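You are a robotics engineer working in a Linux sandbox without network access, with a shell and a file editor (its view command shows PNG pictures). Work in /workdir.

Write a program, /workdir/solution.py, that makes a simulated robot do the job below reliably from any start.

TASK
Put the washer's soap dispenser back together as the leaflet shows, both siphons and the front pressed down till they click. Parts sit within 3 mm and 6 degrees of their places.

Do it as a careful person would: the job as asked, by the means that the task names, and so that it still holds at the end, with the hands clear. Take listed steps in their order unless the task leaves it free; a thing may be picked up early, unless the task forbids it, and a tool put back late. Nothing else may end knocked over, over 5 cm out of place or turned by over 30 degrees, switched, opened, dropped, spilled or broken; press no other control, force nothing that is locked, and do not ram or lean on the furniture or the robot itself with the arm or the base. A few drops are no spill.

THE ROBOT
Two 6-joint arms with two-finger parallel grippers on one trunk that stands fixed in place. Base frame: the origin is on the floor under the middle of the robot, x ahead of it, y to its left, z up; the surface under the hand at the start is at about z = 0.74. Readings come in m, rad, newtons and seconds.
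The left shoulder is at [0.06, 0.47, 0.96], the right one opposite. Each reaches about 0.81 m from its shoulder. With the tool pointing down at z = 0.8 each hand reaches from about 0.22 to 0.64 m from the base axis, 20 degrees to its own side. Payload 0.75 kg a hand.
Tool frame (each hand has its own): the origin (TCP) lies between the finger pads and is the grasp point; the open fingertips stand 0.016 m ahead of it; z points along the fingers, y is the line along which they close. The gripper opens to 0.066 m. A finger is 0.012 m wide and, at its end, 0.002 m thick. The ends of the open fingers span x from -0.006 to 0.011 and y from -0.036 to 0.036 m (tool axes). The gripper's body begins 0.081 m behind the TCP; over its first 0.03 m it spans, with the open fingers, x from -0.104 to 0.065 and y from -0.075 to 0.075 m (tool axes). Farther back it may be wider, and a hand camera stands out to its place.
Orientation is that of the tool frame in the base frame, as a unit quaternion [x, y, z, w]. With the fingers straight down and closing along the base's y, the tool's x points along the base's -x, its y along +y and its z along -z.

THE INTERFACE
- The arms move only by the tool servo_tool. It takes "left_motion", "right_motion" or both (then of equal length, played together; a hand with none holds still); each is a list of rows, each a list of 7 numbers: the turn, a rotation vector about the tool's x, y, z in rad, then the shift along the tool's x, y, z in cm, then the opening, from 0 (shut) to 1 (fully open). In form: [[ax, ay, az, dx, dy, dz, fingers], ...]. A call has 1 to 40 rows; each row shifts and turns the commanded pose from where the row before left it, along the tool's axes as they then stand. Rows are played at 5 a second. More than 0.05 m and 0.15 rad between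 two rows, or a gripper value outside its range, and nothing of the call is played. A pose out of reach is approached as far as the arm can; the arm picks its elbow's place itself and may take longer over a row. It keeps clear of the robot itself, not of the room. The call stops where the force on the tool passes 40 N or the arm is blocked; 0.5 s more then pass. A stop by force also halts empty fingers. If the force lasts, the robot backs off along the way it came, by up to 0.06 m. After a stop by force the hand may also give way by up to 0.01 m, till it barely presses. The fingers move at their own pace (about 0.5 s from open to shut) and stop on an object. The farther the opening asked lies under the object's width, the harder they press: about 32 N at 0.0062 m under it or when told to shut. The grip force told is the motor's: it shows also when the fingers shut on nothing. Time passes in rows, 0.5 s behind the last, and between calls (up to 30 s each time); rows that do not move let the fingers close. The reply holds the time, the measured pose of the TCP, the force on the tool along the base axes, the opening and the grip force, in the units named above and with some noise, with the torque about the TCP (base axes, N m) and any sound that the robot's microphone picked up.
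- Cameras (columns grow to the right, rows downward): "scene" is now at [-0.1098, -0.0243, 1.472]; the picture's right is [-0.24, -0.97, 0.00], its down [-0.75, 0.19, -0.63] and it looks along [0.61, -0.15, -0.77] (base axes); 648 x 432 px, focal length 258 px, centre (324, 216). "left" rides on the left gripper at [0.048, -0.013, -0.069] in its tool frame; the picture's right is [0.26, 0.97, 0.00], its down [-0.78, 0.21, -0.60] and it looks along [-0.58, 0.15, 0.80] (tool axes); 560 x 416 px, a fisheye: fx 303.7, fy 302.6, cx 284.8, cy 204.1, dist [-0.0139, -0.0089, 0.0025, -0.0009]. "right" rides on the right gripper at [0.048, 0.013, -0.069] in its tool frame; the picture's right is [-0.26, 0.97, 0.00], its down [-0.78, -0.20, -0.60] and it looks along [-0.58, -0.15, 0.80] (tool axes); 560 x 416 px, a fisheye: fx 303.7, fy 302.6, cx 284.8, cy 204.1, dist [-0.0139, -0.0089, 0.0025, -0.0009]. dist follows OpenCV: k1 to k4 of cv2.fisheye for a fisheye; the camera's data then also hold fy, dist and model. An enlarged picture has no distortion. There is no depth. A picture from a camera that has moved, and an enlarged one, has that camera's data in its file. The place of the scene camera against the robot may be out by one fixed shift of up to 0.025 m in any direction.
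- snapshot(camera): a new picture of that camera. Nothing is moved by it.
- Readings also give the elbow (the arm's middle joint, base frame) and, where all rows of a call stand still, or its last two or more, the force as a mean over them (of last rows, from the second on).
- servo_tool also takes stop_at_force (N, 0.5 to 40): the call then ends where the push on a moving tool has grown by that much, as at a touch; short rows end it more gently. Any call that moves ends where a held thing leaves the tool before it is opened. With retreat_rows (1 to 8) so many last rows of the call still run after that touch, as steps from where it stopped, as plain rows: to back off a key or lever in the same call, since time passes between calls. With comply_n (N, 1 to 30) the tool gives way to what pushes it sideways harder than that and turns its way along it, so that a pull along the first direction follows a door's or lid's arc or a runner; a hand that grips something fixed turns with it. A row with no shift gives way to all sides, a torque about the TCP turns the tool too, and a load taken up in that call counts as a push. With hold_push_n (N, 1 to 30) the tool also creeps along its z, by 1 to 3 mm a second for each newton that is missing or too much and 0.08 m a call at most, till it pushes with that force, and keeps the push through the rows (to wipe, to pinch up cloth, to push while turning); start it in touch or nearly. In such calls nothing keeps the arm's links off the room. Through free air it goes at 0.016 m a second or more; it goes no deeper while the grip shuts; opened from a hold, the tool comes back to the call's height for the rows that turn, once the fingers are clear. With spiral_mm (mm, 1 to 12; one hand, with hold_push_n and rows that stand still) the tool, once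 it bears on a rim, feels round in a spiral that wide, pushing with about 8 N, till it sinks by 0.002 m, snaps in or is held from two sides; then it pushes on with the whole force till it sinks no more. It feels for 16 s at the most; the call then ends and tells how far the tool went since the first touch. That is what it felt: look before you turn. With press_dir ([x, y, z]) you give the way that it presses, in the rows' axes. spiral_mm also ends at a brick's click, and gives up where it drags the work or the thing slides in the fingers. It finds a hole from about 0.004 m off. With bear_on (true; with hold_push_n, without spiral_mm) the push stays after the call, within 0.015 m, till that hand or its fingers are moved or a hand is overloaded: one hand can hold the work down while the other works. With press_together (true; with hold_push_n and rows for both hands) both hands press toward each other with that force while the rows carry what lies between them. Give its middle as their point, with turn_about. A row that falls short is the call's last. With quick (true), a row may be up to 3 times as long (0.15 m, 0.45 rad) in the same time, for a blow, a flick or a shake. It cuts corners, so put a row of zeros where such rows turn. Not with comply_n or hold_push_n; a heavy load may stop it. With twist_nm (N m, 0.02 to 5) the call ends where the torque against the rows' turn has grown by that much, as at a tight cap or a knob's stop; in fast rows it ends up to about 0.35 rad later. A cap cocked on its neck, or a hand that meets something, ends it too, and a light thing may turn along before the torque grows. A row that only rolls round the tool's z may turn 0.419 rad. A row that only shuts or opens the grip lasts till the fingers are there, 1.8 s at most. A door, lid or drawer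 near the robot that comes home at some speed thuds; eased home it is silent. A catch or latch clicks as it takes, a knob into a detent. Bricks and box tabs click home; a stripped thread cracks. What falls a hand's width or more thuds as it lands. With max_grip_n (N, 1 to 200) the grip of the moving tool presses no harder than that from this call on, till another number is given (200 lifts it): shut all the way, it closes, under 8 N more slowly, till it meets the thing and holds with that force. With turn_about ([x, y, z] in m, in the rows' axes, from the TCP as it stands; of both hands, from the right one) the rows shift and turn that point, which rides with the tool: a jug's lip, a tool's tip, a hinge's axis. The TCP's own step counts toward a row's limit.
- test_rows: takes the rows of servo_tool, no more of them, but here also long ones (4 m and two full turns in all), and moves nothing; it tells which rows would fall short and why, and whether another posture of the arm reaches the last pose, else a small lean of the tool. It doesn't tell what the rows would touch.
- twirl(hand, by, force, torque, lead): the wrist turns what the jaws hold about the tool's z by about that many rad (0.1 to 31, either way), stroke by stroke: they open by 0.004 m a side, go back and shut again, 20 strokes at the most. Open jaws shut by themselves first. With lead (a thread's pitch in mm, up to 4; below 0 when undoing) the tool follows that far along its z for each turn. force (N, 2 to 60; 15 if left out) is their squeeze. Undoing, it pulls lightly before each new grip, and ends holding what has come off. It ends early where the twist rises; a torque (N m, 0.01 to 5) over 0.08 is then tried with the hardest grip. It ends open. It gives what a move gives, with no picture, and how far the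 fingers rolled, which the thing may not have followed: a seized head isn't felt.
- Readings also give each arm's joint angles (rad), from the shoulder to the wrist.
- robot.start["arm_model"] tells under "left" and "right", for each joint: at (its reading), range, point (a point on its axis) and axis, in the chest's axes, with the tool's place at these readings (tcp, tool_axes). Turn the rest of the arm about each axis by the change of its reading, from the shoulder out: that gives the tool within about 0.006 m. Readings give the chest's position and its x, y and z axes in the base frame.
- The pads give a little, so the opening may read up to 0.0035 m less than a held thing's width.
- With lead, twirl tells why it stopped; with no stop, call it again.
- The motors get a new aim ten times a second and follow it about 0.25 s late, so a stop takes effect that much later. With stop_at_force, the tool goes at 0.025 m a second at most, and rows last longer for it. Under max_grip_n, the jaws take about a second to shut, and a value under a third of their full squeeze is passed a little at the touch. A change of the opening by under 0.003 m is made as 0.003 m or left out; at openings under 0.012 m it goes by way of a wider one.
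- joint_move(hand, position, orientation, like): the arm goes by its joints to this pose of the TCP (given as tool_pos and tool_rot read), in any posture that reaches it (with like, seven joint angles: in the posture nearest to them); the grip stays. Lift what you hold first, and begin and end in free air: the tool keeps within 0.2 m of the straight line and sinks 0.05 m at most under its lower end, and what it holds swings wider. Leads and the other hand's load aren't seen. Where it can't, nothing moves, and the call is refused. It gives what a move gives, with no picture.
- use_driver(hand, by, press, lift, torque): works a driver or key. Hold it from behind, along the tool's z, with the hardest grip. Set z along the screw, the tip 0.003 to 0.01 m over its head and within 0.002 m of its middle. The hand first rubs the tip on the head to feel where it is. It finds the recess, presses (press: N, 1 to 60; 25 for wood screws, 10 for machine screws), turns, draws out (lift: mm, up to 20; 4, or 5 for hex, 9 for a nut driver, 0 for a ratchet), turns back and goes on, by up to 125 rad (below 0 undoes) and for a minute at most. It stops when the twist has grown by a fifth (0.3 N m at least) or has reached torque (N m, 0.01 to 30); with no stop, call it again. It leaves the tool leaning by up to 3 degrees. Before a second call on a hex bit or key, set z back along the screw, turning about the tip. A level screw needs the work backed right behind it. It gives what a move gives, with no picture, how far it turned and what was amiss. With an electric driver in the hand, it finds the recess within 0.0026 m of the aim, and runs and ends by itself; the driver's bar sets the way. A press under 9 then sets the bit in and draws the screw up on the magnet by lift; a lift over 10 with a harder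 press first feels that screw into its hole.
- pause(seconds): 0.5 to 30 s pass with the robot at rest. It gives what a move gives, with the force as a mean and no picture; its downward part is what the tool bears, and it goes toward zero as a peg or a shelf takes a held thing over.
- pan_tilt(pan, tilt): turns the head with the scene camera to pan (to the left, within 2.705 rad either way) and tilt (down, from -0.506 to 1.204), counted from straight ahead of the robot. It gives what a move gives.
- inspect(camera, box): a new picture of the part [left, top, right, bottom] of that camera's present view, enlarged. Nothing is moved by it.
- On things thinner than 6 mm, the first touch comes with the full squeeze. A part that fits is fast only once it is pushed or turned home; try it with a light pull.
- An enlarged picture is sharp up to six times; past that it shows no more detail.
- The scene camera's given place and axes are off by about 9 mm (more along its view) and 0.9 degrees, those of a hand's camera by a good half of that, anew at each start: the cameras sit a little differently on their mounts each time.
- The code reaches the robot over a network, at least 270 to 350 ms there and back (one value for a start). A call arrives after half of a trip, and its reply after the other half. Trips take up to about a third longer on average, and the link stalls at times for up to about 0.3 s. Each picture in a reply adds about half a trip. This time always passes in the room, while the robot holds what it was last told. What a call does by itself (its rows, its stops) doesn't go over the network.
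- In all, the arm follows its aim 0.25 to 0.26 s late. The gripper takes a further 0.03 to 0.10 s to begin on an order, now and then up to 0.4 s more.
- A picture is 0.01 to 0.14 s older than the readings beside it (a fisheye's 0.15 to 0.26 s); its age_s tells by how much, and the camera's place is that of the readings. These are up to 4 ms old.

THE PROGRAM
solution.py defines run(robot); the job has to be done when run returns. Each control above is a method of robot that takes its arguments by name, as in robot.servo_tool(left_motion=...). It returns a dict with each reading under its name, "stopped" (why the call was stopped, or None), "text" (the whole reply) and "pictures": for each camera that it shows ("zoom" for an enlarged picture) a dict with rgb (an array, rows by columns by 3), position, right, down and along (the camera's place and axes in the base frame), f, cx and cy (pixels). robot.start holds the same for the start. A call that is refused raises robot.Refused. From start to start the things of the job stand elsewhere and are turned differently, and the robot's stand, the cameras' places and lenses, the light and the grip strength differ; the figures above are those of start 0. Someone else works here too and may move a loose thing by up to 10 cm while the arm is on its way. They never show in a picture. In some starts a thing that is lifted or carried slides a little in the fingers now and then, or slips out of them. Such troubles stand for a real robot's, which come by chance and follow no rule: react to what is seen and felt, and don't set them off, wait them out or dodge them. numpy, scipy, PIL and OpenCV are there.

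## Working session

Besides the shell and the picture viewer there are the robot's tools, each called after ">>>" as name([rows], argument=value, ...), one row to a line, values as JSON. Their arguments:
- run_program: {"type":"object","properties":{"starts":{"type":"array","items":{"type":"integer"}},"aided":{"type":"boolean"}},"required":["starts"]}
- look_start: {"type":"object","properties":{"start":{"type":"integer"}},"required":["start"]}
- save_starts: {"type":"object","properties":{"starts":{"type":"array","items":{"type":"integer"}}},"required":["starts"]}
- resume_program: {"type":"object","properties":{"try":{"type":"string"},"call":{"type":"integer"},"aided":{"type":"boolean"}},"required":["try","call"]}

Start 0 reads:
time: 0.0
left_tool_pos: [0.2745, 0.0922, 1.0525]
left_tool_rot: [0.001, 1.0, 0.01, -0.005]
left_contact_force: [0.1, -0.1, 0.1]
left_torque: [0.03, -0.02, 0.01]
left_width: 0.0659
left_grasp_force: 0.1
left_joint angles: [1.054, 0.278, 0.0, 1.225, 0.002, 1.66, 1.051]
left_elbow: [0.129, 0.3488, 1.2322]
right_tool_pos: [0.4258, -0.297, 0.9818]
right_tool_rot: [-0.002, 1.0, -0.004, -0.01]
right_contact_force: [-0.1, 0.1, -0.8]
right_torque: [-0.01, 0.02, -0.01]
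right_width: 0.0659
right_grasp_force: 0.1
right_joint angles: [0.442, 0.19, 0.0, 1.588, 0.0, 1.384, 0.436]
right_elbow: [0.1638, -0.4209, 1.243]
chest position: [-0.0001, 0.0, 0.96]
chest axes: [[1.0, 0.0, 0.0], [0.0, 1.0, 0.0], [0.0, 0.0, 1.0]]
head pan, tilt: [-0.244, 0.885]
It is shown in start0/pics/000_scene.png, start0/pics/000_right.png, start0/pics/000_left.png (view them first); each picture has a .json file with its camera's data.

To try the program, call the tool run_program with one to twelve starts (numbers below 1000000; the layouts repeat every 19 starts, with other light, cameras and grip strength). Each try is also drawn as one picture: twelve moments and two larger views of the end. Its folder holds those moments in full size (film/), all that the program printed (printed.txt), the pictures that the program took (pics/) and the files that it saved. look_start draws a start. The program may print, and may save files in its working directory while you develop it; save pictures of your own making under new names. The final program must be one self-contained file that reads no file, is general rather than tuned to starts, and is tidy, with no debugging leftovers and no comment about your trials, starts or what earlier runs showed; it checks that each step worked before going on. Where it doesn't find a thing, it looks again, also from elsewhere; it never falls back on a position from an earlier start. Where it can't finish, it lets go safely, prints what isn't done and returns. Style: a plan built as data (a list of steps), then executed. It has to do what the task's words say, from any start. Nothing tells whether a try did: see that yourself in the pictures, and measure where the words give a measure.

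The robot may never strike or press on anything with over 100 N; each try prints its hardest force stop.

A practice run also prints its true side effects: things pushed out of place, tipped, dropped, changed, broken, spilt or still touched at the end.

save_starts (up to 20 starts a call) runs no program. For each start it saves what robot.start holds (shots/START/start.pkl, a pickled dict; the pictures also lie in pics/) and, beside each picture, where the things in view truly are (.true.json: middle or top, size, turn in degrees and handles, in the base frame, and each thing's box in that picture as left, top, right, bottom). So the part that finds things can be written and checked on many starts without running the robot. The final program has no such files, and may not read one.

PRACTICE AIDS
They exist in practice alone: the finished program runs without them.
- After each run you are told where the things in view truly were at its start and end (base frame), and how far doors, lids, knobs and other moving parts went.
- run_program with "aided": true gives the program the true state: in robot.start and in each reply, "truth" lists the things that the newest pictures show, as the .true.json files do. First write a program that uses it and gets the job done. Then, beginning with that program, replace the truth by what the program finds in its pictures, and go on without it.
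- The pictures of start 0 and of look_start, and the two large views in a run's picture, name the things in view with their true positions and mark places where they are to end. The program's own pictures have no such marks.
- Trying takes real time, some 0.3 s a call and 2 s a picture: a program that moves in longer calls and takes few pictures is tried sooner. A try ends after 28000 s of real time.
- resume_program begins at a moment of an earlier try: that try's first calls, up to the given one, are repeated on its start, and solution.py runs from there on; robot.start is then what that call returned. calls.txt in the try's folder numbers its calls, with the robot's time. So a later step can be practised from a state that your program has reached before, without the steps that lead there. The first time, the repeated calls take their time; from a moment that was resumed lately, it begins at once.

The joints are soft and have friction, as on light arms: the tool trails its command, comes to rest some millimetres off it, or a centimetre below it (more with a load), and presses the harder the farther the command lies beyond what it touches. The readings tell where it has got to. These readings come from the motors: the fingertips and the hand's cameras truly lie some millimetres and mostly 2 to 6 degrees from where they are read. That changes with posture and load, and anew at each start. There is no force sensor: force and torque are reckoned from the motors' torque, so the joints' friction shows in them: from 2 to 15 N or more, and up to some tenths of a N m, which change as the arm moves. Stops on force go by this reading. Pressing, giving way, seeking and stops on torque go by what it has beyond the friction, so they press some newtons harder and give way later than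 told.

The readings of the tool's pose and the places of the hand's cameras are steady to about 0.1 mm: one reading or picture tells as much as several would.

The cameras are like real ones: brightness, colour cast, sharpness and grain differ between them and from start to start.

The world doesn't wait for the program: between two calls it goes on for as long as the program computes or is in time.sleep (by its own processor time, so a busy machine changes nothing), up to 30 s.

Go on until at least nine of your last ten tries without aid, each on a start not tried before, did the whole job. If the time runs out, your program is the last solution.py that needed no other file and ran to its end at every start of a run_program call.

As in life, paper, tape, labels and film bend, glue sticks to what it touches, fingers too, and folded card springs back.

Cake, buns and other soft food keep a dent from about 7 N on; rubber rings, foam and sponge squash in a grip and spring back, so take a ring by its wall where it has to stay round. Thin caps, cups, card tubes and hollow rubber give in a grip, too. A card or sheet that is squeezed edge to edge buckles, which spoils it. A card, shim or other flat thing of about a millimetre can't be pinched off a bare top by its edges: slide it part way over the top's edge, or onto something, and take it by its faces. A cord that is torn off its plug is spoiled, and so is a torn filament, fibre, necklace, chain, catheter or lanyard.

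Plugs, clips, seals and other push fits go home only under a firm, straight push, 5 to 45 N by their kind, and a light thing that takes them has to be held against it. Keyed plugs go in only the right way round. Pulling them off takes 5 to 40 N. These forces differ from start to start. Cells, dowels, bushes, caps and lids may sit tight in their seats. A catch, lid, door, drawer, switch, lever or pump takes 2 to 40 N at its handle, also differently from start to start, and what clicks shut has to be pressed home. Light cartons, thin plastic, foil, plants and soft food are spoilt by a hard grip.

```bash
cd /workdir; ls -laR . | head -50; cat start0/pics/*.json; nproc; free -g; python3 -V; pip list 2>/dev/null
```

```text
.:
total 16
drwxr-xr-x  4 agent agent 4096 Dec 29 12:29 .
drwxr-xr-x 22 root  root  4096 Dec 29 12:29 ..
drwxr-xr-x  2 agent agent 4096 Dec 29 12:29 pics
drwxr-xr-x  3 agent agent 4096 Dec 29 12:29 start0

./pics:
total 8
drwxr-xr-x 2 agent agent 4096 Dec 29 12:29 .
drwxr-xr-x 4 agent agent 4096 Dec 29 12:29 ..

./start0:
total 12
drwxr-xr-x 3 agent agent 4096 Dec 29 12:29 .
drwxr-xr-x 4 agent agent 4096 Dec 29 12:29 ..
drwxr-xr-x 2 agent agent 4096 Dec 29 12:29 pics

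./start0/pics:
total 1096
drwxr-xr-x 2 agent agent   4096 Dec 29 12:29 .
drwxr-xr-x 3 agent agent   4096 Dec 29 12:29 ..
-rw-r--r-- 1 agent agent    275 Jan  1  1970 000_left.json
-rw-r--r-- 1 agent agent 349055 Jan  1  1970 000_left.png
-rw-r--r-- 1 agent agent    278 Jan  1  1970 000_right.json
-rw-r--r-- 1 agent agent 379900 Jan  1  1970 000_right.png
-rw-r--r-- 1 agent agent    200 Jan  1  1970 000_scene.json
-rw-r--r-- 1 agent agent 366855 Jan  1  1970 000_scene.png
{"position": [0.2281, 0.0784, 1.1224], "right": [-0.2544, 0.9669, 0.0201], "down": [0.7826, 0.1936, 0.5916], "along": [0.5681, 0.1663, -0.806], "f": 303.7, "cx": 284.8, "cy": 204.1, "fy": 302.6, "dist": [-0.0139, -0.0089, 0.0025, -0.0009], "model": "fisheye", "age_s": 0.228}{"position": [0.3796, -0.2841, 1.0518], "right": [0.2509, 0.9679, -0.0134], "down": [0.7875, -0.196, 0.5842], "along": [0.5629, -0.1572, -0.8115], "f": 303.7, "cx": 284.8, "cy": 204.1, "fy": 302.6, "dist": [-0.0139, -0.0089, 0.0025, -0.0009], "model": "fisheye", "age_s": 0.197}{"position": [-0.1098, -0.0243, 1.472], "right": [-0.2426, -0.9701, 0.0], "down": [-0.7507, 0.1877, -0.6334], "along": [0.6144, -0.1536, -0.7739], "f": 257.6, "cx": 324.0, "cy": 216.0, "age_s": 0.101}2
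               total        used        free      shared  buff/cache   available
Mem:               3           0           3           0           0           3
Swap:              0           0           0
Python 3.13.15
```

View /workdir/start0/pics/000_scene.png

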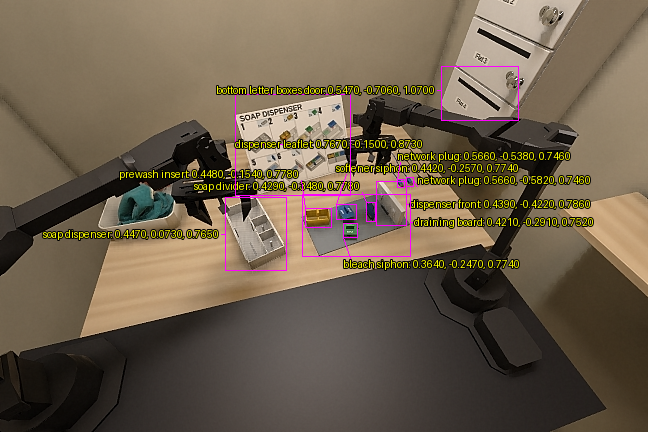

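View /workdir/start0/pics/000_right.png

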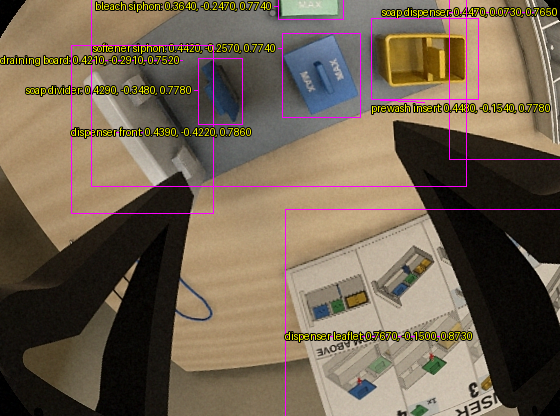

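View /workdir/start0/pics/000_left.png

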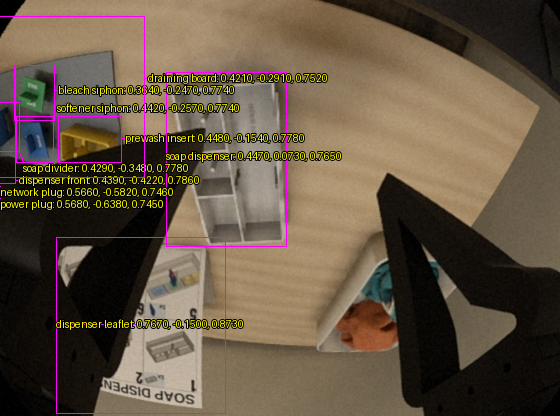

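>>> save_starts(starts=[0,1,2,3,4,5,6,7,8,9,10,11,12,13,14,15,16,17,18])

```text
shots/0: start.pkl, pics/000_scene.true.json, pics/000_right.true.json, pics/000_left.true.json
shots/1: start.pkl, pics/000_scene.true.json, pics/000_right.true.json, pics/000_left.true.json
shots/2: start.pkl, pics/000_scene.true.json, pics/000_right.true.json, pics/000_left.true.json
shots/3: start.pkl, pics/000_scene.true.json, pics/000_right.true.json, pics/000_left.true.json
shots/4: start.pkl, pics/000_scene.true.json, pics/000_right.true.json, pics/000_left.true.json
shots/5: start.pkl, pics/000_scene.true.json, pics/000_right.true.json, pics/000_left.true.json
shots/6: start.pkl, pics/000_scene.true.json, pics/000_right.true.json, pics/000_left.true.json
shots/7: start.pkl, pics/000_scene.true.json, pics/000_right.true.json, pics/000_left.true.json
shots/8: start.pkl, pics/000_scene.true.json, pics/000_right.true.json, pics/000_left.true.json
shots/9: start.pkl, pics/000_scene.true.json, pics/000_right.true.json, pics/000_left.true.json
shots/10: start.pkl, pics/000_scene.true.json, pics/000_right.true.json, pics/000_left.true.json
shots/11: start.pkl, pics/000_scene.true.json, pics/000_right.true.json, pics/000_left.true.json
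shots/12: start.pkl, pics/000_scene.true.json, pics/000_right.true.json, pics/000_left.true.json
shots/13: start.pkl, pics/000_scene.true.json, pics/000_right.true.json, pics/000_left.true.json
shots/14: start.pkl, pics/000_scene.true.json, pics/000_right.true.json, pics/000_left.true.json
shots/15: start.pkl, pics/000_scene.true.json, pics/000_right.true.json, pics/000_left.true.json
shots/16: start.pkl, pics/000_scene.true.json, pics/000_right.true.json, pics/000_left.true.json
shots/17: start.pkl, pics/000_scene.true.json, pics/000_right.true.json, pics/000_left.true.json
shots/18: start.pkl, pics/000_scene.true.json, pics/000_right.true.json, pics/000_left.true.json
```

```bash
cd /workdir; ls -R shots | head -40; cat shots/0/pics/*scene.true.json; python3 -c "
import numpy, scipy, cv2, PIL; print(numpy.__version__, scipy.__version__, cv2.__version__, PIL.__version__)
import pickle
d=pickle.load(open('shots/0/start.pkl','rb'))
for k,v in d.items():
    if k!='pictures': print(k, v)
"; python3 -c "import matplotlib"; python3 -c "import numba"; which gcc
```

```text
shots:
0
1
10
11
12
13
14
15
16
17
18
2
3
4
5
6
7
8
9

shots/0:
pics
start.pkl

shots/0/pics:
000_left.json
000_left.png
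000_left.true.json
000_right.json
000_right.png
000_right.true.json
000_scene.json
000_scene.png
000_scene.true.json

shots/1:
pics
start.pkl

{"time_s": 0.0, "things": [{"name": "soap dispenser", "centre": [0.447, 0.073, 0.765], "size": [0.25, 0.128, 0.05], "yaw": -164.0, "tilt": 0, "foot_top_z": [0.74, 0.79], "box": [225, 197, 286, 270]}, {"name": "soap divider", "centre": [0.429, -0.348, 0.778], "size": [0.006, 0.058, 0.064], "yaw": -82.0, "tilt": 0, "foot_top_z": [0.746, 0.81], "box": [366, 202, 375, 221]}, {"name": "prewash insert", "centre": [0.448, -0.154, 0.778], "size": [0.087, 0.049, 0.064], "yaw": -97.0, "tilt": 0, "foot_top_z": [0.746, 0.81], "box": [305, 208, 331, 227]}, {"name": "bleach siphon", "centre": [0.364, -0.247, 0.774], "size": [0.048, 0.048, 0.056], "yaw": 76.0, "tilt": 0, "foot_top_z": [0.746, 0.802], "box": [343, 223, 357, 237]}, {"name": "softener siphon", "centre": [0.442, -0.257, 0.774], "size": [0.062, 0.048, 0.056], "yaw": -172.0, "tilt": 0, "foot_top_z": [0.746, 0.802], "box": [336, 204, 356, 219]}, {"name": "dispenser front", "centre": [0.439, -0.422, 0.786], "size": [0.026, 0.16, 0.08], "yaw": -82.0, "tilt": 0, "foot_top_z": [0.746, 0.825], "box": [376, 181, 406, 225]}, {"name": "draining board", "centre": [0.421, -0.291, 0.752], "size": [0.36, 0.18, 0.024], "yaw": -82.0, "tilt": 0, "foot_top_z": [0.74, 0.764], "box": [302, 194, 410, 256]}, {"name": "network plug", "centre": [0.566, -0.538, 0.746], "size": [0.015, 0.013, 0.048], "yaw": 90.0, "tilt": 90, "foot_top_z": [0.74, 0.753], "box": [397, 179, 404, 187]}, {"name": "dispenser leaflet", "centre": [0.767, -0.15, 0.873], "size": [0.42, 0.193, 0.265], "yaw": -81.0, "tilt": 0, "foot_top_z": [0.74, 1.005], "box": [235, 94, 350, 195]}, {"name": "network plug", "centre": [0.566, -0.582, 0.746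], "size": [0.015, 0.013, 0.048], "yaw": 90.0, "tilt": 90, "foot_top_z": [0.74, 0.753], "box": [406, 177, 413, 186]}, {"name": "bottom letter boxes door", "centre": [0.547, -0.706, 1.07], "handles": [[0.43, -0.676, 1.058]], "moves": "turns", "axis": [0.0, 0.0, -1.0], "pivot": [0.698, -0.7, 1.07], "now": 0.0, "shut_open": [0.0, 105.0], "box": [441, 66, 518, 120]}, {"name": "power plug", "centre": [0.568, -0.638, 0.745], "size": [0.011, 0.011, 0.045], "yaw": 90.0, "tilt": 90, "foot_top_z": [0.74, 0.751]}]}2.3.5 1.16.1 4.12.0 12.3.0
stopped None
text time: 0.0
left_tool_pos: [0.2745, 0.0922, 1.0525]
left_tool_rot: [0.001, 1.0, 0.01, -0.005]
left_contact_force: [0.1, -0.1, 0.1]
left_torque: [0.03, -0.02, 0.01]
left_width: 0.0659
left_grasp_force: 0.1
left_joint angles: [1.054, 0.278, 0.0, 1.225, 0.002, 1.66, 1.051]
left_elbow: [0.129, 0.3488, 1.2322]
right_tool_pos: [0.4258, -0.297, 0.9818]
right_tool_rot: [-0.002, 1.0, -0.004, -0.01]
right_contact_force: [-0.1, 0.1, -0.8]
right_torque: [-0.01, 0.02, -0.01]
right_width: 0.0659
right_grasp_force: 0.1
right_joint angles: [0.442, 0.19, 0.0, 1.588, 0.0, 1.384, 0.436]
right_elbow: [0.1638, -0.4209, 1.243]
chest position: [-0.0001, 0.0, 0.96]
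chest axes: [[1.0, 0.0, 0.0], [0.0, 1.0, 0.0], [0.0, 0.0, 1.0]]
head pan, tilt: [-0.244, 0.885]
time 0.0
left_tool_pos [0.2745, 0.0922, 1.0525]
left_tool_rot [0.001, 1.0, 0.01, -0.005]
left_contact_force [0.1, -0.1, 0.1]
left_torque [0.03, -0.02, 0.01]
left_width 0.0659
left_grasp_force 0.1
left_joint angles [1.054, 0.278, 0.0, 1.225, 0.002, 1.66, 1.051]
left_elbow [0.129, 0.3488, 1.2322]
right_tool_pos [0.4258, -0.297, 0.9818]
right_tool_rot [-0.002, 1.0, -0.004, -0.01]
right_contact_force [-0.1, 0.1, -0.8]
right_torque [-0.01, 0.02, -0.01]
right_width 0.0659
right_grasp_force 0.1
right_joint angles [0.442, 0.19, 0.0, 1.588, 0.0, 1.384, 0.436]
right_elbow [0.1638, -0.4209, 1.243]
chest position [-0.0001, 0.0, 0.96]
chest axes [[1.0, 0.0, 0.0], [0.0, 1.0, 0.0], [0.0, 0.0, 1.0]]
head pan, tilt [-0.244, 0.885]
arm_model {'left': {'at': [1.054, 0.27786, 0.0, 1.22609, 0.00122, 1.65963, 1.05069], 'range': [[-3.05433, 3.05433], [-1.81514, 1.22173], [0.0, 0.0], [0.03491, 3.10669], [-3.05433, 3.05433], [-1.8326, 2.19911], [-3.05433, 3.05433]], 'point': [[0.06, 0.47, -0.048], [0.06, 0.47, 0.0], [0.06, 0.47, 0.0], [0.1289, 0.3487, 0.2722], [0.2275, 0.1752, 0.2855], [0.2768, 0.0884, 0.2922], [0.2756, 0.0904, 0.1875]], 'axis': [[0.0, 0.0, -1.0], [0.8694, 0.4941, 0.0], [0.0, 0.0, 0.0], [0.8694, 0.4941, 0.0], [-0.493, 0.8675, -0.0669], [0.8695, 0.494, -0.0013], [0.012, -0.0185, 0.9998]], 'slides': [False, False, False, False, False, False, False], 'tcp': [0.2745, 0.0921, 0.0925], 'tool_axes': [[-0.9999, 0.0025, 0.0112], [0.0027, 0.9998, 0.0185], [-0.0112, 0.0185, -0.9998]]}, 'right': {'at': [0.44209, 0.19042, 0.0, 1.58773, 0.0007, 1.38457, 0.43668], 'range': [[-3.05433, 3.05433], [-1.81514, 1.22173], [0.0, 0.0], [0.03491, 3.10669], [-3.05433, 3.05433], [-1.8326, 2.19911], [-3.05433, 3.05433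]], 'point': [[0.06, -0.47, -0.0481], [0.06, -0.47, 0.0], [0.06, -0.47, 0.0], [0.1642, -0.4207, 0.2833], [0.3411, -0.337, 0.2421], [0.4295, -0.2951, 0.2215], [0.4275, -0.296, 0.1168]], 'axis': [[0.0, 0.0, 1.0], [-0.4278, 0.9039, 0.0], [0.0, 0.0, 0.0], [-0.4278, 0.9039, 0.0], [0.8845, 0.4187, -0.2059], [-0.4277, 0.9039, 0.0006], [-0.0193, -0.0084, -0.9998]], 'slides': [False, False, False, False, False, False, False], 'tcp': [0.4258, -0.2968, 0.0218], 'tool_axes': [[-0.9998, -0.0043, 0.0185], [-0.0045, 1.0, -0.0084], [-0.0185, -0.0084, -0.9998]]}}Traceback (most recent call last):
  File "<string>", line 1, in <module>
    import matplotlib
ModuleNotFoundError: No module named 'matplotlib'
Traceback (most recent call last):
  File "<string>", line 1, in <module>
    import numba
ModuleNotFoundError: No module named 'numba'
which: no gcc in (/usr/local/sbin:/usr/local/bin:/usr/sbin:/usr/bin:/sbin:/bin)
```

```bash
cd /workdir; cat > /tmp/a.py <<'E'
import json,pickle
from PIL import Image
for s in range(19):
    d=pickle.load(open(f'shots/{s}/start.pkl','rb'))
    t=json.load(open(f'shots/{s}/pics/000_scene.true.json'))
    print('==',s,d['left_tool_pos'],d['right_tool_pos'],d['chest position'],d['head pan, tilt'],d['arm_model']['left']['point'][1], d['pictures']['scene']['position'],d['pictures']['scene']['f'])
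    for th in t['things']:
        if any(k in th['name'] for k in('soap','siphon','dispenser','insert','draining')):
            print('   ',th['name'],th['centre'],th['size'],th['yaw'],th['tilt'],th['foot_top_z'])
    print('    others:',[ (th['name'],th['centre']) for th in t['things'] if not any(k in th['name'] for k in('soap','siphon','dispenser','insert','draining'))])
for k in range(0,19,6):
    im=Image.new('RGB',(648*3,432*2))
    for i in range(6):
        if k+i<19: im.paste(Image.open(f'shots/{k+i}/pics/000_scene.png'),(648*(i%3),432*(i//3)))
    im.save(f'/tmp/m{k}.png')
E
python3 /tmp/a.py
```

```text
== 0 [0.2745, 0.0922, 1.0525] [0.4258, -0.297, 0.9818] [-0.0001, 0.0, 0.96] [-0.244, 0.885] [0.06, 0.47, 0.0] [-0.1098 -0.0243  1.472 ] 257.6
    soap dispenser [0.447, 0.073, 0.765] [0.25, 0.128, 0.05] -164.0 0 [0.74, 0.79]
    soap divider [0.429, -0.348, 0.778] [0.006, 0.058, 0.064] -82.0 0 [0.746, 0.81]
    prewash insert [0.448, -0.154, 0.778] [0.087, 0.049, 0.064] -97.0 0 [0.746, 0.81]
    bleach siphon [0.364, -0.247, 0.774] [0.048, 0.048, 0.056] 76.0 0 [0.746, 0.802]
    softener siphon [0.442, -0.257, 0.774] [0.062, 0.048, 0.056] -172.0 0 [0.746, 0.802]
    dispenser front [0.439, -0.422, 0.786] [0.026, 0.16, 0.08] -82.0 0 [0.746, 0.825]
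    draining board [0.421, -0.291, 0.752] [0.36, 0.18, 0.024] -82.0 0 [0.74, 0.764]
    dispenser leaflet [0.767, -0.15, 0.873] [0.42, 0.193, 0.265] -81.0 0 [0.74, 1.005]
    others: [('network plug', [0.566, -0.538, 0.746]), ('network plug', [0.566, -0.582, 0.746]), ('bottom letter boxes door', [0.547, -0.706, 1.07]), ('power plug', [0.568, -0.638, 0.745])]
== 1 [0.3343, 0.1144, 1.0287] [0.3691, -0.1957, 1.0243] [-0.0, 0.0001, 0.9598] [0.14, 1.077] [0.06, 0.47, 0.0] [-0.1252  0.0114  1.4543] 248.4
    soap dispenser [0.395, 0.146, 0.765] [0.25, 0.128, 0.05] 0.0 0 [0.74, 0.79]
    soap divider [0.356, -0.314, 0.778] [0.006, 0.058, 0.064] -93.0 0 [0.746, 0.81]
    prewash insert [0.42, -0.095, 0.778] [0.087, 0.049, 0.064] 134.0 0 [0.746, 0.81]
    bleach siphon [0.331, -0.256, 0.774] [0.048, 0.048, 0.056] 141.0 0 [0.746, 0.802]
    softener siphon [0.404, -0.243, 0.774] [0.062, 0.048, 0.056] -93.0 0 [0.746, 0.802]
    dispenser front [0.353, -0.388, 0.786] [0.026, 0.16, 0.08] -93.0 0 [0.746, 0.825]
    draining board [0.359, -0.256, 0.752] [0.36, 0.18, 0.024] -93.0 0 [0.74, 0.764]
    others: [('network plug', [0.516, -0.488, 0.746])]
== 2 [0.265, 0.1172, 1.0723] [0.2638, -0.1181, 1.0862] [0.0002, 0.0, 0.96] [-0.271, 1.126] [0.06, 0.47, 0.0] [-0.1322 -0.0207  1.4504] 306.1
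    soap dispenser [0.378, 0.171, 0.765] [0.25, 0.128, 0.05] -103.0 0 [0.74, 0.79]
    soap divider [0.366, -0.328, 0.778] [0.006, 0.058, 0.064] -100.0 0 [0.746, 0.81]
    prewash insert [0.314, -0.148, 0.778] [0.087, 0.049, 0.064] -109.0 0 [0.746, 0.81]
    bleach siphon [0.335, -0.249, 0.774] [0.048, 0.048, 0.056] -100.0 0 [0.746, 0.802]
    softener siphon [0.422, -0.263, 0.774] [0.062, 0.048, 0.056] -100.0 0 [0.746, 0.802]
    dispenser front [0.353, -0.401, 0.786] [0.026, 0.16, 0.08] -100.0 0 [0.746, 0.825]
    draining board [0.376, -0.271, 0.752] [0.36, 0.18, 0.024] -100.0 0 [0.74, 0.764]
    others: []
== 3 [0.3313, 0.1213, 0.982] [0.2605, -0.126, 1.0888] [0.0001, -0.0, 0.96] [-0.218, 0.894] [0.06, 0.47, 0.0] [-0.1098 -0.0215  1.471 ] 305.4
    soap dispenser [0.393, 0.175, 0.765] [0.25, 0.128, 0.05] 146.0 0 [0.74, 0.79]
    soap divider [0.414, -0.297, 0.778] [0.006, 0.058, 0.064] -95.0 0 [0.746, 0.81]
    prewash insert [0.37, -0.101, 0.778] [0.087, 0.049, 0.064] 151.0 0 [0.746, 0.81]
    bleach siphon [0.393, -0.239, 0.774] [0.048, 0.048, 0.056] -100.0 0 [0.746, 0.802]
    softener siphon [0.464, -0.229, 0.774] [0.062, 0.048, 0.056] -95.0 0 [0.746, 0.802]
    dispenser front [0.406, -0.371, 0.786] [0.026, 0.16, 0.08] -95.0 0 [0.746, 0.825]
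    draining board [0.419, -0.24, 0.752] [0.36, 0.18, 0.024] -95.0 0 [0.74, 0.764]
    others: []
== 4 [0.3321, 0.1205, 0.9981] [0.3172, -0.1565, 1.0224] [0.0, 0.0001, 0.96] [-0.126, 0.953] [0.06, 0.47, 0.0] [-0.1134 -0.0118  1.4653] 321.3
    soap dispenser [0.412, 0.12, 0.765] [0.25, 0.128, 0.05] -8.0 0 [0.74, 0.79]
    soap divider [0.412, -0.342, 0.778] [0.006, 0.058, 0.064] -87.0 0 [0.746, 0.81]
    prewash insert [0.351, -0.148, 0.778] [0.087, 0.049, 0.064] -33.0 0 [0.746, 0.81]
    bleach siphon [0.365, -0.271, 0.774] [0.048, 0.048, 0.056] -87.0 0 [0.746, 0.802]
    softener siphon [0.437, -0.256, 0.774] [0.062, 0.048, 0.056] -106.0 0 [0.746, 0.802]
    dispenser front [0.416, -0.416, 0.786] [0.026, 0.16, 0.08] -87.0 0 [0.746, 0.825]
    draining board [0.41, -0.284, 0.752] [0.36, 0.18, 0.024] -87.0 0 [0.74, 0.764]
    others: []
== 5 [0.2634, 0.1208, 1.0865] [0.3352, -0.1077, 1.0107] [-0.0001, -0.0001, 0.96] [0.115, 1.007] [0.06, 0.47, 0.0] [-0.1181  0.0103  1.4604] 274.7
    soap dispenser [0.484, 0.178, 0.765] [0.25, 0.128, 0.05] -30.0 0 [0.74, 0.79]
    soap divider [0.426, -0.282, 0.778] [0.006, 0.058, 0.064] -99.0 0 [0.746, 0.81]
    prewash insert [0.469, -0.083, 0.778] [0.087, 0.049, 0.064] 30.0 0 [0.746, 0.81]
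    bleach siphon [0.395, -0.203, 0.774] [0.048, 0.048, 0.056] -99.0 0 [0.746, 0.802]
    softener siphon [0.482, -0.218, 0.774] [0.062, 0.048, 0.056] -99.0 0 [0.746, 0.802]
    dispenser front [0.414, -0.356, 0.786] [0.026, 0.16, 0.08] -99.0 0 [0.746, 0.825]
    draining board [0.436, -0.225, 0.752] [0.36, 0.18, 0.024] -99.0 0 [0.74, 0.764]
    others: []
== 6 [0.3386, 0.1026, 1.0269] [0.4339, -0.3256, 1.0379] [0.0, 0.0001, 0.9601] [-0.304, 0.908] [0.06, 0.47, 0.0] [-0.1131 -0.0293  1.4697] 290.9
    soap dispenser [0.428, 0.089, 0.765] [0.25, 0.128, 0.05] -145.0 0 [0.74, 0.79]
    soap divider [0.439, -0.399, 0.778] [0.006, 0.058, 0.064] -89.0 0 [0.746, 0.81]
    prewash insert [0.477, -0.149, 0.777] [0.087, 0.049, 0.064] -79.0 6 [0.74, 0.814]
    bleach siphon [0.394, -0.327, 0.774] [0.048, 0.048, 0.056] -89.0 0 [0.746, 0.802]
    softener siphon [0.482, -0.326, 0.774] [0.062, 0.048, 0.056] -89.0 0 [0.746, 0.802]
    dispenser front [0.44, -0.474, 0.786] [0.026, 0.16, 0.08] -89.0 0 [0.746, 0.825]
    draining board [0.438, -0.341, 0.752] [0.36, 0.18, 0.024] -89.0 0 [0.74, 0.764]
    dispenser leaflet [0.786, -0.173, 0.873] [0.42, 0.193, 0.265] -77.0 0 [0.74, 1.005]
    others: [('network plug', [0.566, -0.538, 0.746]), ('bottom letter boxes door', [0.547, -0.706, 1.07]), ('network plug', [0.566, -0.582, 0.746]), ('third letter boxes door', [0.547, -0.706, 1.21])]
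== 7 [0.3251, 0.1384, 1.0438] [0.3187, -0.153, 1.0213] [0.0001, 0.0002, 0.96] [0.183, 1.103] [0.06, 0.47, 0.0] [-0.1285  0.0145  1.4521] 249.6
    soap dispenser [0.457, 0.192, 0.765] [0.25, 0.128, 0.05] -145.0 0 [0.74, 0.79]
    soap divider [0.432, -0.289, 0.778] [0.006, 0.058, 0.064] -91.0 0 [0.746, 0.81]
    prewash insert [0.375, -0.098, 0.778] [0.087, 0.049, 0.064] -117.0 0 [0.746, 0.81]
    bleach siphon [0.39, -0.215, 0.774] [0.048, 0.048, 0.056] -91.0 0 [0.746, 0.802]
    softener siphon [0.478, -0.217, 0.774] [0.062, 0.048, 0.056] -91.0 0 [0.746, 0.802]
    dispenser front [0.431, -0.364, 0.786] [0.026, 0.16, 0.08] -91.0 0 [0.746, 0.825]
    draining board [0.434, -0.231, 0.752] [0.36, 0.18, 0.024] -91.0 0 [0.74, 0.764]
    others: []
== 8 [0.2656, 0.1166, 1.0846] [0.3663, -0.1993, 1.003] [0.0002, 0.0001, 0.9599] [-0.328, 0.953] [0.06, 0.47, 0.0] [-0.1176 -0.0304  1.4653] 326.5
    soap dispenser [0.42, 0.114, 0.765] [0.25, 0.128, 0.05] -75.0 0 [0.74, 0.79]
    soap divider [0.392, -0.342, 0.778] [0.006, 0.058, 0.064] -89.0 0 [0.746, 0.81]
    prewash insert [0.428, -0.09, 0.777] [0.087, 0.049, 0.064] -73.0 6 [0.74, 0.814]
    bleach siphon [0.327, -0.252, 0.774] [0.048, 0.048, 0.056] 62.0 0 [0.746, 0.802]
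    softener siphon [0.417, -0.23, 0.774] [0.062, 0.048, 0.056] 156.0 0 [0.746, 0.802]
    dispenser front [0.393, -0.416, 0.786] [0.026, 0.16, 0.08] -89.0 0 [0.746, 0.825]
    draining board [0.391, -0.284, 0.752] [0.36, 0.18, 0.024] -89.0 0 [0.74, 0.764]
    dispenser leaflet [0.746, -0.046, 0.873] [0.42, 0.193, 0.265] -85.0 0 [0.74, 1.005]
    others: [('network plug', [0.516, -0.488, 0.746]), ('network plug', [0.516, -0.532, 0.746])]
== 9 [0.3288, 0.1302, 0.9893] [0.3536, -0.2224, 1.0332] [-0.0001, -0.0002, 0.9602] [-0.134, 1.122] [0.06, 0.47, 0.0] [-0.1297 -0.0104  1.4507] 265.3
    soap dispenser [0.419, 0.119, 0.765] [0.25, 0.128, 0.05] -95.0 0 [0.74, 0.79]
    soap divider [0.372, -0.326, 0.778] [0.006, 0.058, 0.064] -89.0 0 [0.746, 0.81]
    prewash insert [0.4, -0.127, 0.778] [0.087, 0.049, 0.064] 159.0 0 [0.746, 0.81]
    bleach siphon [0.327, -0.254, 0.774] [0.048, 0.048, 0.056] -89.0 0 [0.746, 0.802]
    softener siphon [0.399, -0.243, 0.774] [0.062, 0.048, 0.056] 117.0 0 [0.746, 0.802]
    dispenser front [0.374, -0.401, 0.786] [0.026, 0.16, 0.08] -89.0 0 [0.746, 0.825]
    draining board [0.371, -0.268, 0.752] [0.36, 0.18, 0.024] -89.0 0 [0.74, 0.764]
    dispenser leaflet [0.726, 0.002, 0.873] [0.42, 0.193, 0.265] -94.0 0 [0.74, 1.005]
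    others: [('network plug', [0.516, -0.488, 0.746])]
== 10 [0.3566, 0.2186, 1.0285] [0.3409, -0.0896, 0.995] [-0.0001, 0.0002, 0.9599] [-0.236, 0.801] [0.06, 0.47, 0.0] [-0.103  -0.0249  1.4807] 295.2
    soap dispenser [0.413, 0.225, 0.765] [0.25, 0.128, 0.05] -17.0 0 [0.74, 0.79]
    soap divider [0.426, -0.3, 0.778] [0.006, 0.058, 0.064] -90.0 0 [0.746, 0.81]
    prewash insert [0.457, -0.043, 0.776] [0.087, 0.049, 0.064] 98.0 6 [0.74, 0.813]
    bleach siphon [0.368, -0.21, 0.774] [0.048, 0.048, 0.056] -141.0 0 [0.746, 0.802]
    softener siphon [0.47, -0.227, 0.774] [0.062, 0.048, 0.056] -90.0 0 [0.746, 0.802]
    dispenser front [0.426, -0.375, 0.786] [0.026, 0.16, 0.08] -90.0 0 [0.746, 0.825]
    draining board [0.426, -0.242, 0.752] [0.36, 0.18, 0.024] -90.0 0 [0.74, 0.764]
    others: []
== 11 [0.2688, 0.1088, 1.0601] [0.3961, -0.2013, 1.0039] [0.0001, 0.0002, 0.96] [-0.187, 0.866] [0.06, 0.47, 0.0] [-0.1069 -0.0188  1.4739] 310.8
    soap dispenser [0.36, 0.191, 0.765] [0.25, 0.128, 0.05] 114.0 0 [0.74, 0.79]
    soap divider [0.345, -0.298, 0.778] [0.006, 0.058, 0.064] -90.0 0 [0.746, 0.81]
    prewash insert [0.327, -0.134, 0.778] [0.087, 0.049, 0.064] -166.0 0 [0.746, 0.81]
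    bleach siphon [0.301, -0.225, 0.774] [0.048, 0.048, 0.056] -90.0 0 [0.746, 0.802]
    softener siphon [0.389, -0.225, 0.774] [0.062, 0.048, 0.056] -90.0 0 [0.746, 0.802]
    dispenser front [0.345, -0.372, 0.786] [0.026, 0.16, 0.08] -90.0 0 [0.746, 0.825]
    draining board [0.345, -0.24, 0.752] [0.36, 0.18, 0.024] -90.0 0 [0.74, 0.764]
    others: [('network plug', [0.466, -0.438, 0.746]), ('network plug', [0.466, -0.482, 0.746]), ('bottom letter boxes door', [0.447, -0.606, 1.07]), ('blue network lead', [0.598, -0.46, 0.743]), ('power plug', [0.468, -0.538, 0.745])]
== 12 [0.3222, 0.1464, 1.0161] [0.327, -0.1319, 1.0188] [0.0001, 0.0, 0.9598] [-0.056, 0.77] [0.06, 0.47, 0.0] [-0.0981 -0.0061  1.4839] 270.7
    soap dispenser [0.395, 0.151, 0.765] [0.25, 0.128, 0.05] -103.0 0 [0.74, 0.79]
    soap divider [0.345, -0.298, 0.778] [0.006, 0.058, 0.064] -90.0 0 [0.746, 0.81]
    prewash insert [0.342, -0.036, 0.775] [0.087, 0.049, 0.064] 10.0 7 [0.74, 0.811]
    bleach siphon [0.301, -0.225, 0.774] [0.048, 0.048, 0.056] -90.0 0 [0.746, 0.802]
    softener siphon [0.389, -0.225, 0.774] [0.062, 0.048, 0.056] -90.0 0 [0.746, 0.802]
    dispenser front [0.345, -0.372, 0.786] [0.026, 0.16, 0.08] -90.0 0 [0.746, 0.825]
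    draining board [0.345, -0.24, 0.752] [0.36, 0.18, 0.024] -90.0 0 [0.74, 0.764]
    dispenser leaflet [0.663, 0.019, 0.873] [0.42, 0.193, 0.265] -98.0 0 [0.74, 1.005]
    others: [('network plug', [0.466, -0.438, 0.746])]
== 13 [0.2622, 0.1248, 1.0682] [0.3627, -0.2064, 1.051] [-0.0001, -0.0, 0.9601] [0.016, 0.935] [0.06, 0.47, 0.0] [-0.1111  0.0015  1.4669] 251.7
    soap dispenser [0.441, 0.12, 0.765] [0.25, 0.128, 0.05] -104.0 0 [0.74, 0.79]
    soap divider [0.421, -0.276, 0.778] [0.006, 0.058, 0.064] -92.0 0 [0.746, 0.81]
    prewash insert [0.368, -0.113, 0.778] [0.087, 0.049, 0.064] 161.0 0 [0.746, 0.81]
    bleach siphon [0.379, -0.202, 0.774] [0.048, 0.048, 0.056] -92.0 0 [0.746, 0.802]
    softener siphon [0.467, -0.205, 0.774] [0.062, 0.048, 0.056] -92.0 0 [0.746, 0.802]
    dispenser front [0.418, -0.351, 0.786] [0.026, 0.16, 0.08] -92.0 0 [0.746, 0.825]
    draining board [0.422, -0.218, 0.752] [0.36, 0.18, 0.024] -92.0 0 [0.74, 0.764]
    others: [('network plug', [0.566, -0.438, 0.746]), ('bottom letter boxes door', [0.547, -0.606, 1.07])]
== 14 [0.2678, 0.1103, 1.0727] [0.3665, -0.1995, 1.014] [-0.0002, 0.0, 0.96] [-0.143, 0.958] [0.06, 0.47, 0.0] [-0.1139 -0.0135  1.4649] 287.1
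    soap dispenser [0.407, 0.13, 0.765] [0.25, 0.128, 0.05] -46.0 0 [0.74, 0.79]
    soap divider [0.345, -0.298, 0.778] [0.006, 0.058, 0.064] -90.0 0 [0.746, 0.81]
    prewash insert [0.398, -0.075, 0.778] [0.087, 0.049, 0.064] 90.0 0 [0.746, 0.81]
    bleach siphon [0.318, -0.237, 0.774] [0.048, 0.048, 0.056] -73.0 0 [0.746, 0.802]
    softener siphon [0.389, -0.225, 0.774] [0.062, 0.048, 0.056] -90.0 0 [0.746, 0.802]
    dispenser front [0.345, -0.372, 0.786] [0.026, 0.16, 0.08] -90.0 0 [0.746, 0.825]
    draining board [0.345, -0.24, 0.752] [0.36, 0.18, 0.024] -90.0 0 [0.74, 0.764]
    dispenser leaflet [0.683, -0.046, 0.873] [0.42, 0.193, 0.265] -85.0 0 [0.74, 1.005]
    others: [('network plug', [0.466, -0.438, 0.746]), ('network plug', [0.466, -0.482, 0.746]), ('bottom letter boxes door', [0.447, -0.606, 1.07]), ('blue network lead', [0.598, -0.46, 0.743]), ('power plug', [0.468, -0.538, 0.745])]
== 15 [0.2708, 0.1042, 1.0703] [0.3619, -0.2082, 1.0414] [0.0001, 0.0001, 0.9601] [0.087, 1.058] [0.06, 0.47, 0.0] [-0.1229  0.0073  1.4559] 329.0
    soap dispenser [0.364, 0.156, 0.765] [0.25, 0.128, 0.05] 102.0 0 [0.74, 0.79]
    soap divider [0.345, -0.298, 0.778] [0.006, 0.058, 0.064] -90.0 0 [0.746, 0.81]
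    prewash insert [0.345, -0.118, 0.778] [0.087, 0.049, 0.064] -90.0 0 [0.746, 0.81]
    bleach siphon [0.315, -0.229, 0.774] [0.048, 0.048, 0.056] 150.0 0 [0.746, 0.802]
    softener siphon [0.389, -0.225, 0.774] [0.062, 0.048, 0.056] -90.0 0 [0.746, 0.802]
    dispenser front [0.345, -0.372, 0.786] [0.026, 0.16, 0.08] -90.0 0 [0.746, 0.825]
    draining board [0.345, -0.24, 0.752] [0.36, 0.18, 0.024] -90.0 0 [0.74, 0.764]
    others: [('network plug', [0.466, -0.438, 0.746]), ('bottom letter boxes door', [0.447, -0.606, 1.07]), ('network plug', [0.466, -0.482, 0.746])]
== 16 [0.345, 0.0763, 1.029] [0.3665, -0.2001, 1.0206] [-0.0001, -0.0001, 0.96] [-0.099, 0.853] [0.06, 0.47, 0.0] [-0.1046 -0.0103  1.4752] 286.2
    soap dispenser [0.387, 0.125, 0.765] [0.25, 0.128, 0.05] 109.0 0 [0.74, 0.79]
    soap divider [0.34, -0.39, 0.778] [0.006, 0.058, 0.064] -91.0 0 [0.746, 0.81]
    prewash insert [0.343, -0.138, 0.776] [0.087, 0.049, 0.064] -174.0 10 [0.74, 0.813]
    bleach siphon [0.291, -0.298, 0.774] [0.048, 0.048, 0.056] -109.0 0 [0.746, 0.802]
    softener siphon [0.385, -0.318, 0.774] [0.062, 0.048, 0.056] -91.0 0 [0.746, 0.802]
    dispenser front [0.338, -0.464, 0.786] [0.026, 0.16, 0.08] -91.0 0 [0.746, 0.825]
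    draining board [0.341, -0.332, 0.752] [0.36, 0.18, 0.024] -91.0 0 [0.74, 0.764]
    dispenser leaflet [0.68, 0.023, 0.873] [0.42, 0.193, 0.265] -104.0 0 [0.74, 1.005]
    others: [('network plug', [0.466, -0.538, 0.746])]
== 17 [0.3302, 0.126, 1.0065] [0.3197, -0.1509, 1.0346] [-0.0002, -0.0, 0.9601] [-0.281, 1.096] [0.06, 0.47, 0.0] [-0.1295 -0.0224  1.4528] 322.3
    soap dispenser [0.39, 0.171, 0.765] [0.25, 0.128, 0.05] -125.0 0 [0.74, 0.79]
    soap divider [0.345, -0.298, 0.778] [0.006, 0.058, 0.064] -90.0 0 [0.746, 0.81]
    prewash insert [0.376, -0.131, 0.778] [0.087, 0.049, 0.064] 17.0 0 [0.746, 0.81]
    bleach siphon [0.301, -0.225, 0.774] [0.048, 0.048, 0.056] -90.0 0 [0.746, 0.802]
    softener siphon [0.389, -0.225, 0.774] [0.062, 0.048, 0.056] -90.0 0 [0.746, 0.802]
    dispenser front [0.345, -0.372, 0.786] [0.026, 0.16, 0.08] -90.0 0 [0.746, 0.825]
    draining board [0.345, -0.24, 0.752] [0.36, 0.18, 0.024] -90.0 0 [0.74, 0.764]
    dispenser leaflet [0.678, 0.086, 0.873] [0.42, 0.193, 0.265] -104.0 0 [0.74, 1.005]
    others: [('network plug', [0.466, -0.438, 0.746])]
== 18 [0.3261, 0.136, 1.0223] [0.3773, -0.1784, 0.9994] [0.0, -0.0, 0.96] [-0.105, 0.841] [0.06, 0.47, 0.0] [-0.1038 -0.0109  1.4764] 282.5
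    soap dispenser [0.421, 0.132, 0.765] [0.25, 0.128, 0.05] 42.0 0 [0.74, 0.79]
    soap divider [0.417, -0.331, 0.778] [0.006, 0.058, 0.064] -88.0 0 [0.746, 0.81]
    prewash insert [0.374, -0.158, 0.778] [0.087, 0.049, 0.064] -2.0 0 [0.746, 0.81]
    bleach siphon [0.392, -0.251, 0.774] [0.048, 0.048, 0.056] -76.0 0 [0.746, 0.802]
    softener siphon [0.458, -0.256, 0.774] [0.062, 0.048, 0.056] -88.0 0 [0.746, 0.802]
    dispenser front [0.42, -0.405, 0.786] [0.026, 0.16, 0.08] -88.0 0 [0.746, 0.825]
    draining board [0.415, -0.273, 0.752] [0.36, 0.18, 0.024] -88.0 0 [0.74, 0.764]
    others: [('network plug', [0.566, -0.488, 0.746])]
```

View /tmp/m0.png

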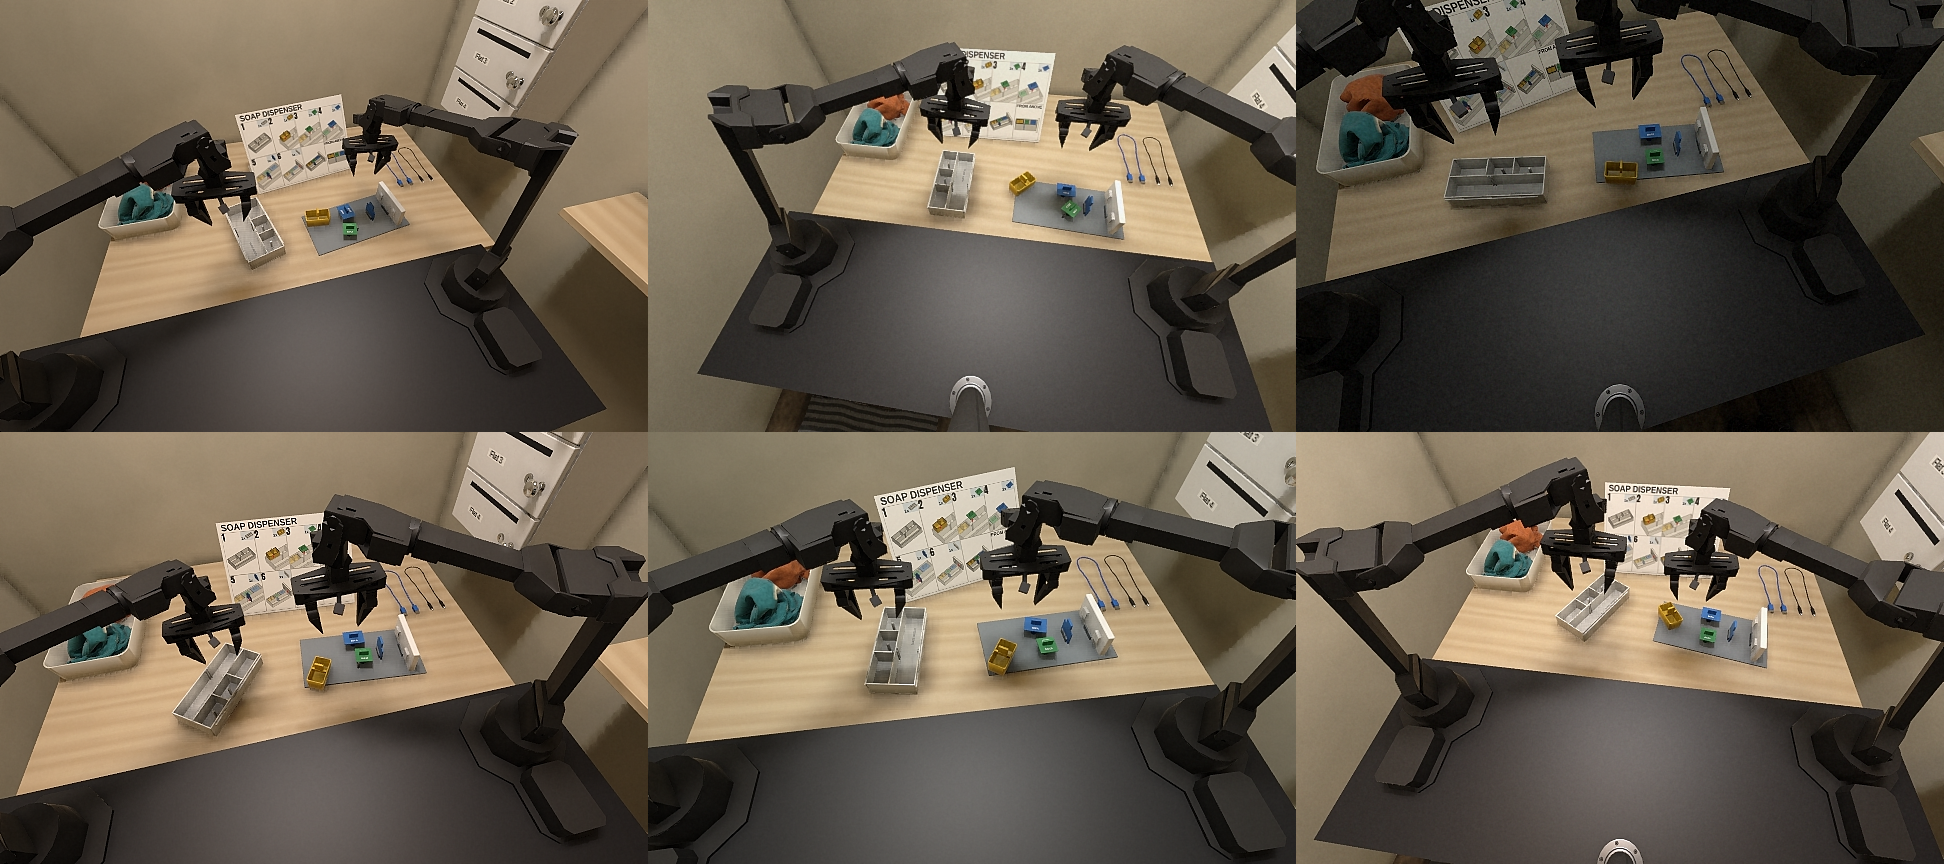

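```bash
cd /workdir; cat > solution.py <<'E'
import numpy as np
from PIL import Image
def run(robot):
    s=robot.start
    print(s.keys())
    for name,box in dict(l1=[230,90,350,195],l2=[232,105,292,155],l3=[285,98,350,148],l4=[240,145,300,195],l5=[290,135,350,185],p1=[300,190,360,245],p2=[350,175,415,230],t=[215,190,300,275]).items():
        r=robot.inspect(camera='scene',box=box)
        print(r.keys(), r['text'], {k:v for k,v in r['pictures']['zoom'].items() if k!='rgb'}, r['pictures']['zoom']['rgb'].shape)
        Image.fromarray(r['pictures']['zoom']['rgb']).save(name+'.png')
E
```

```text
(no output)
```

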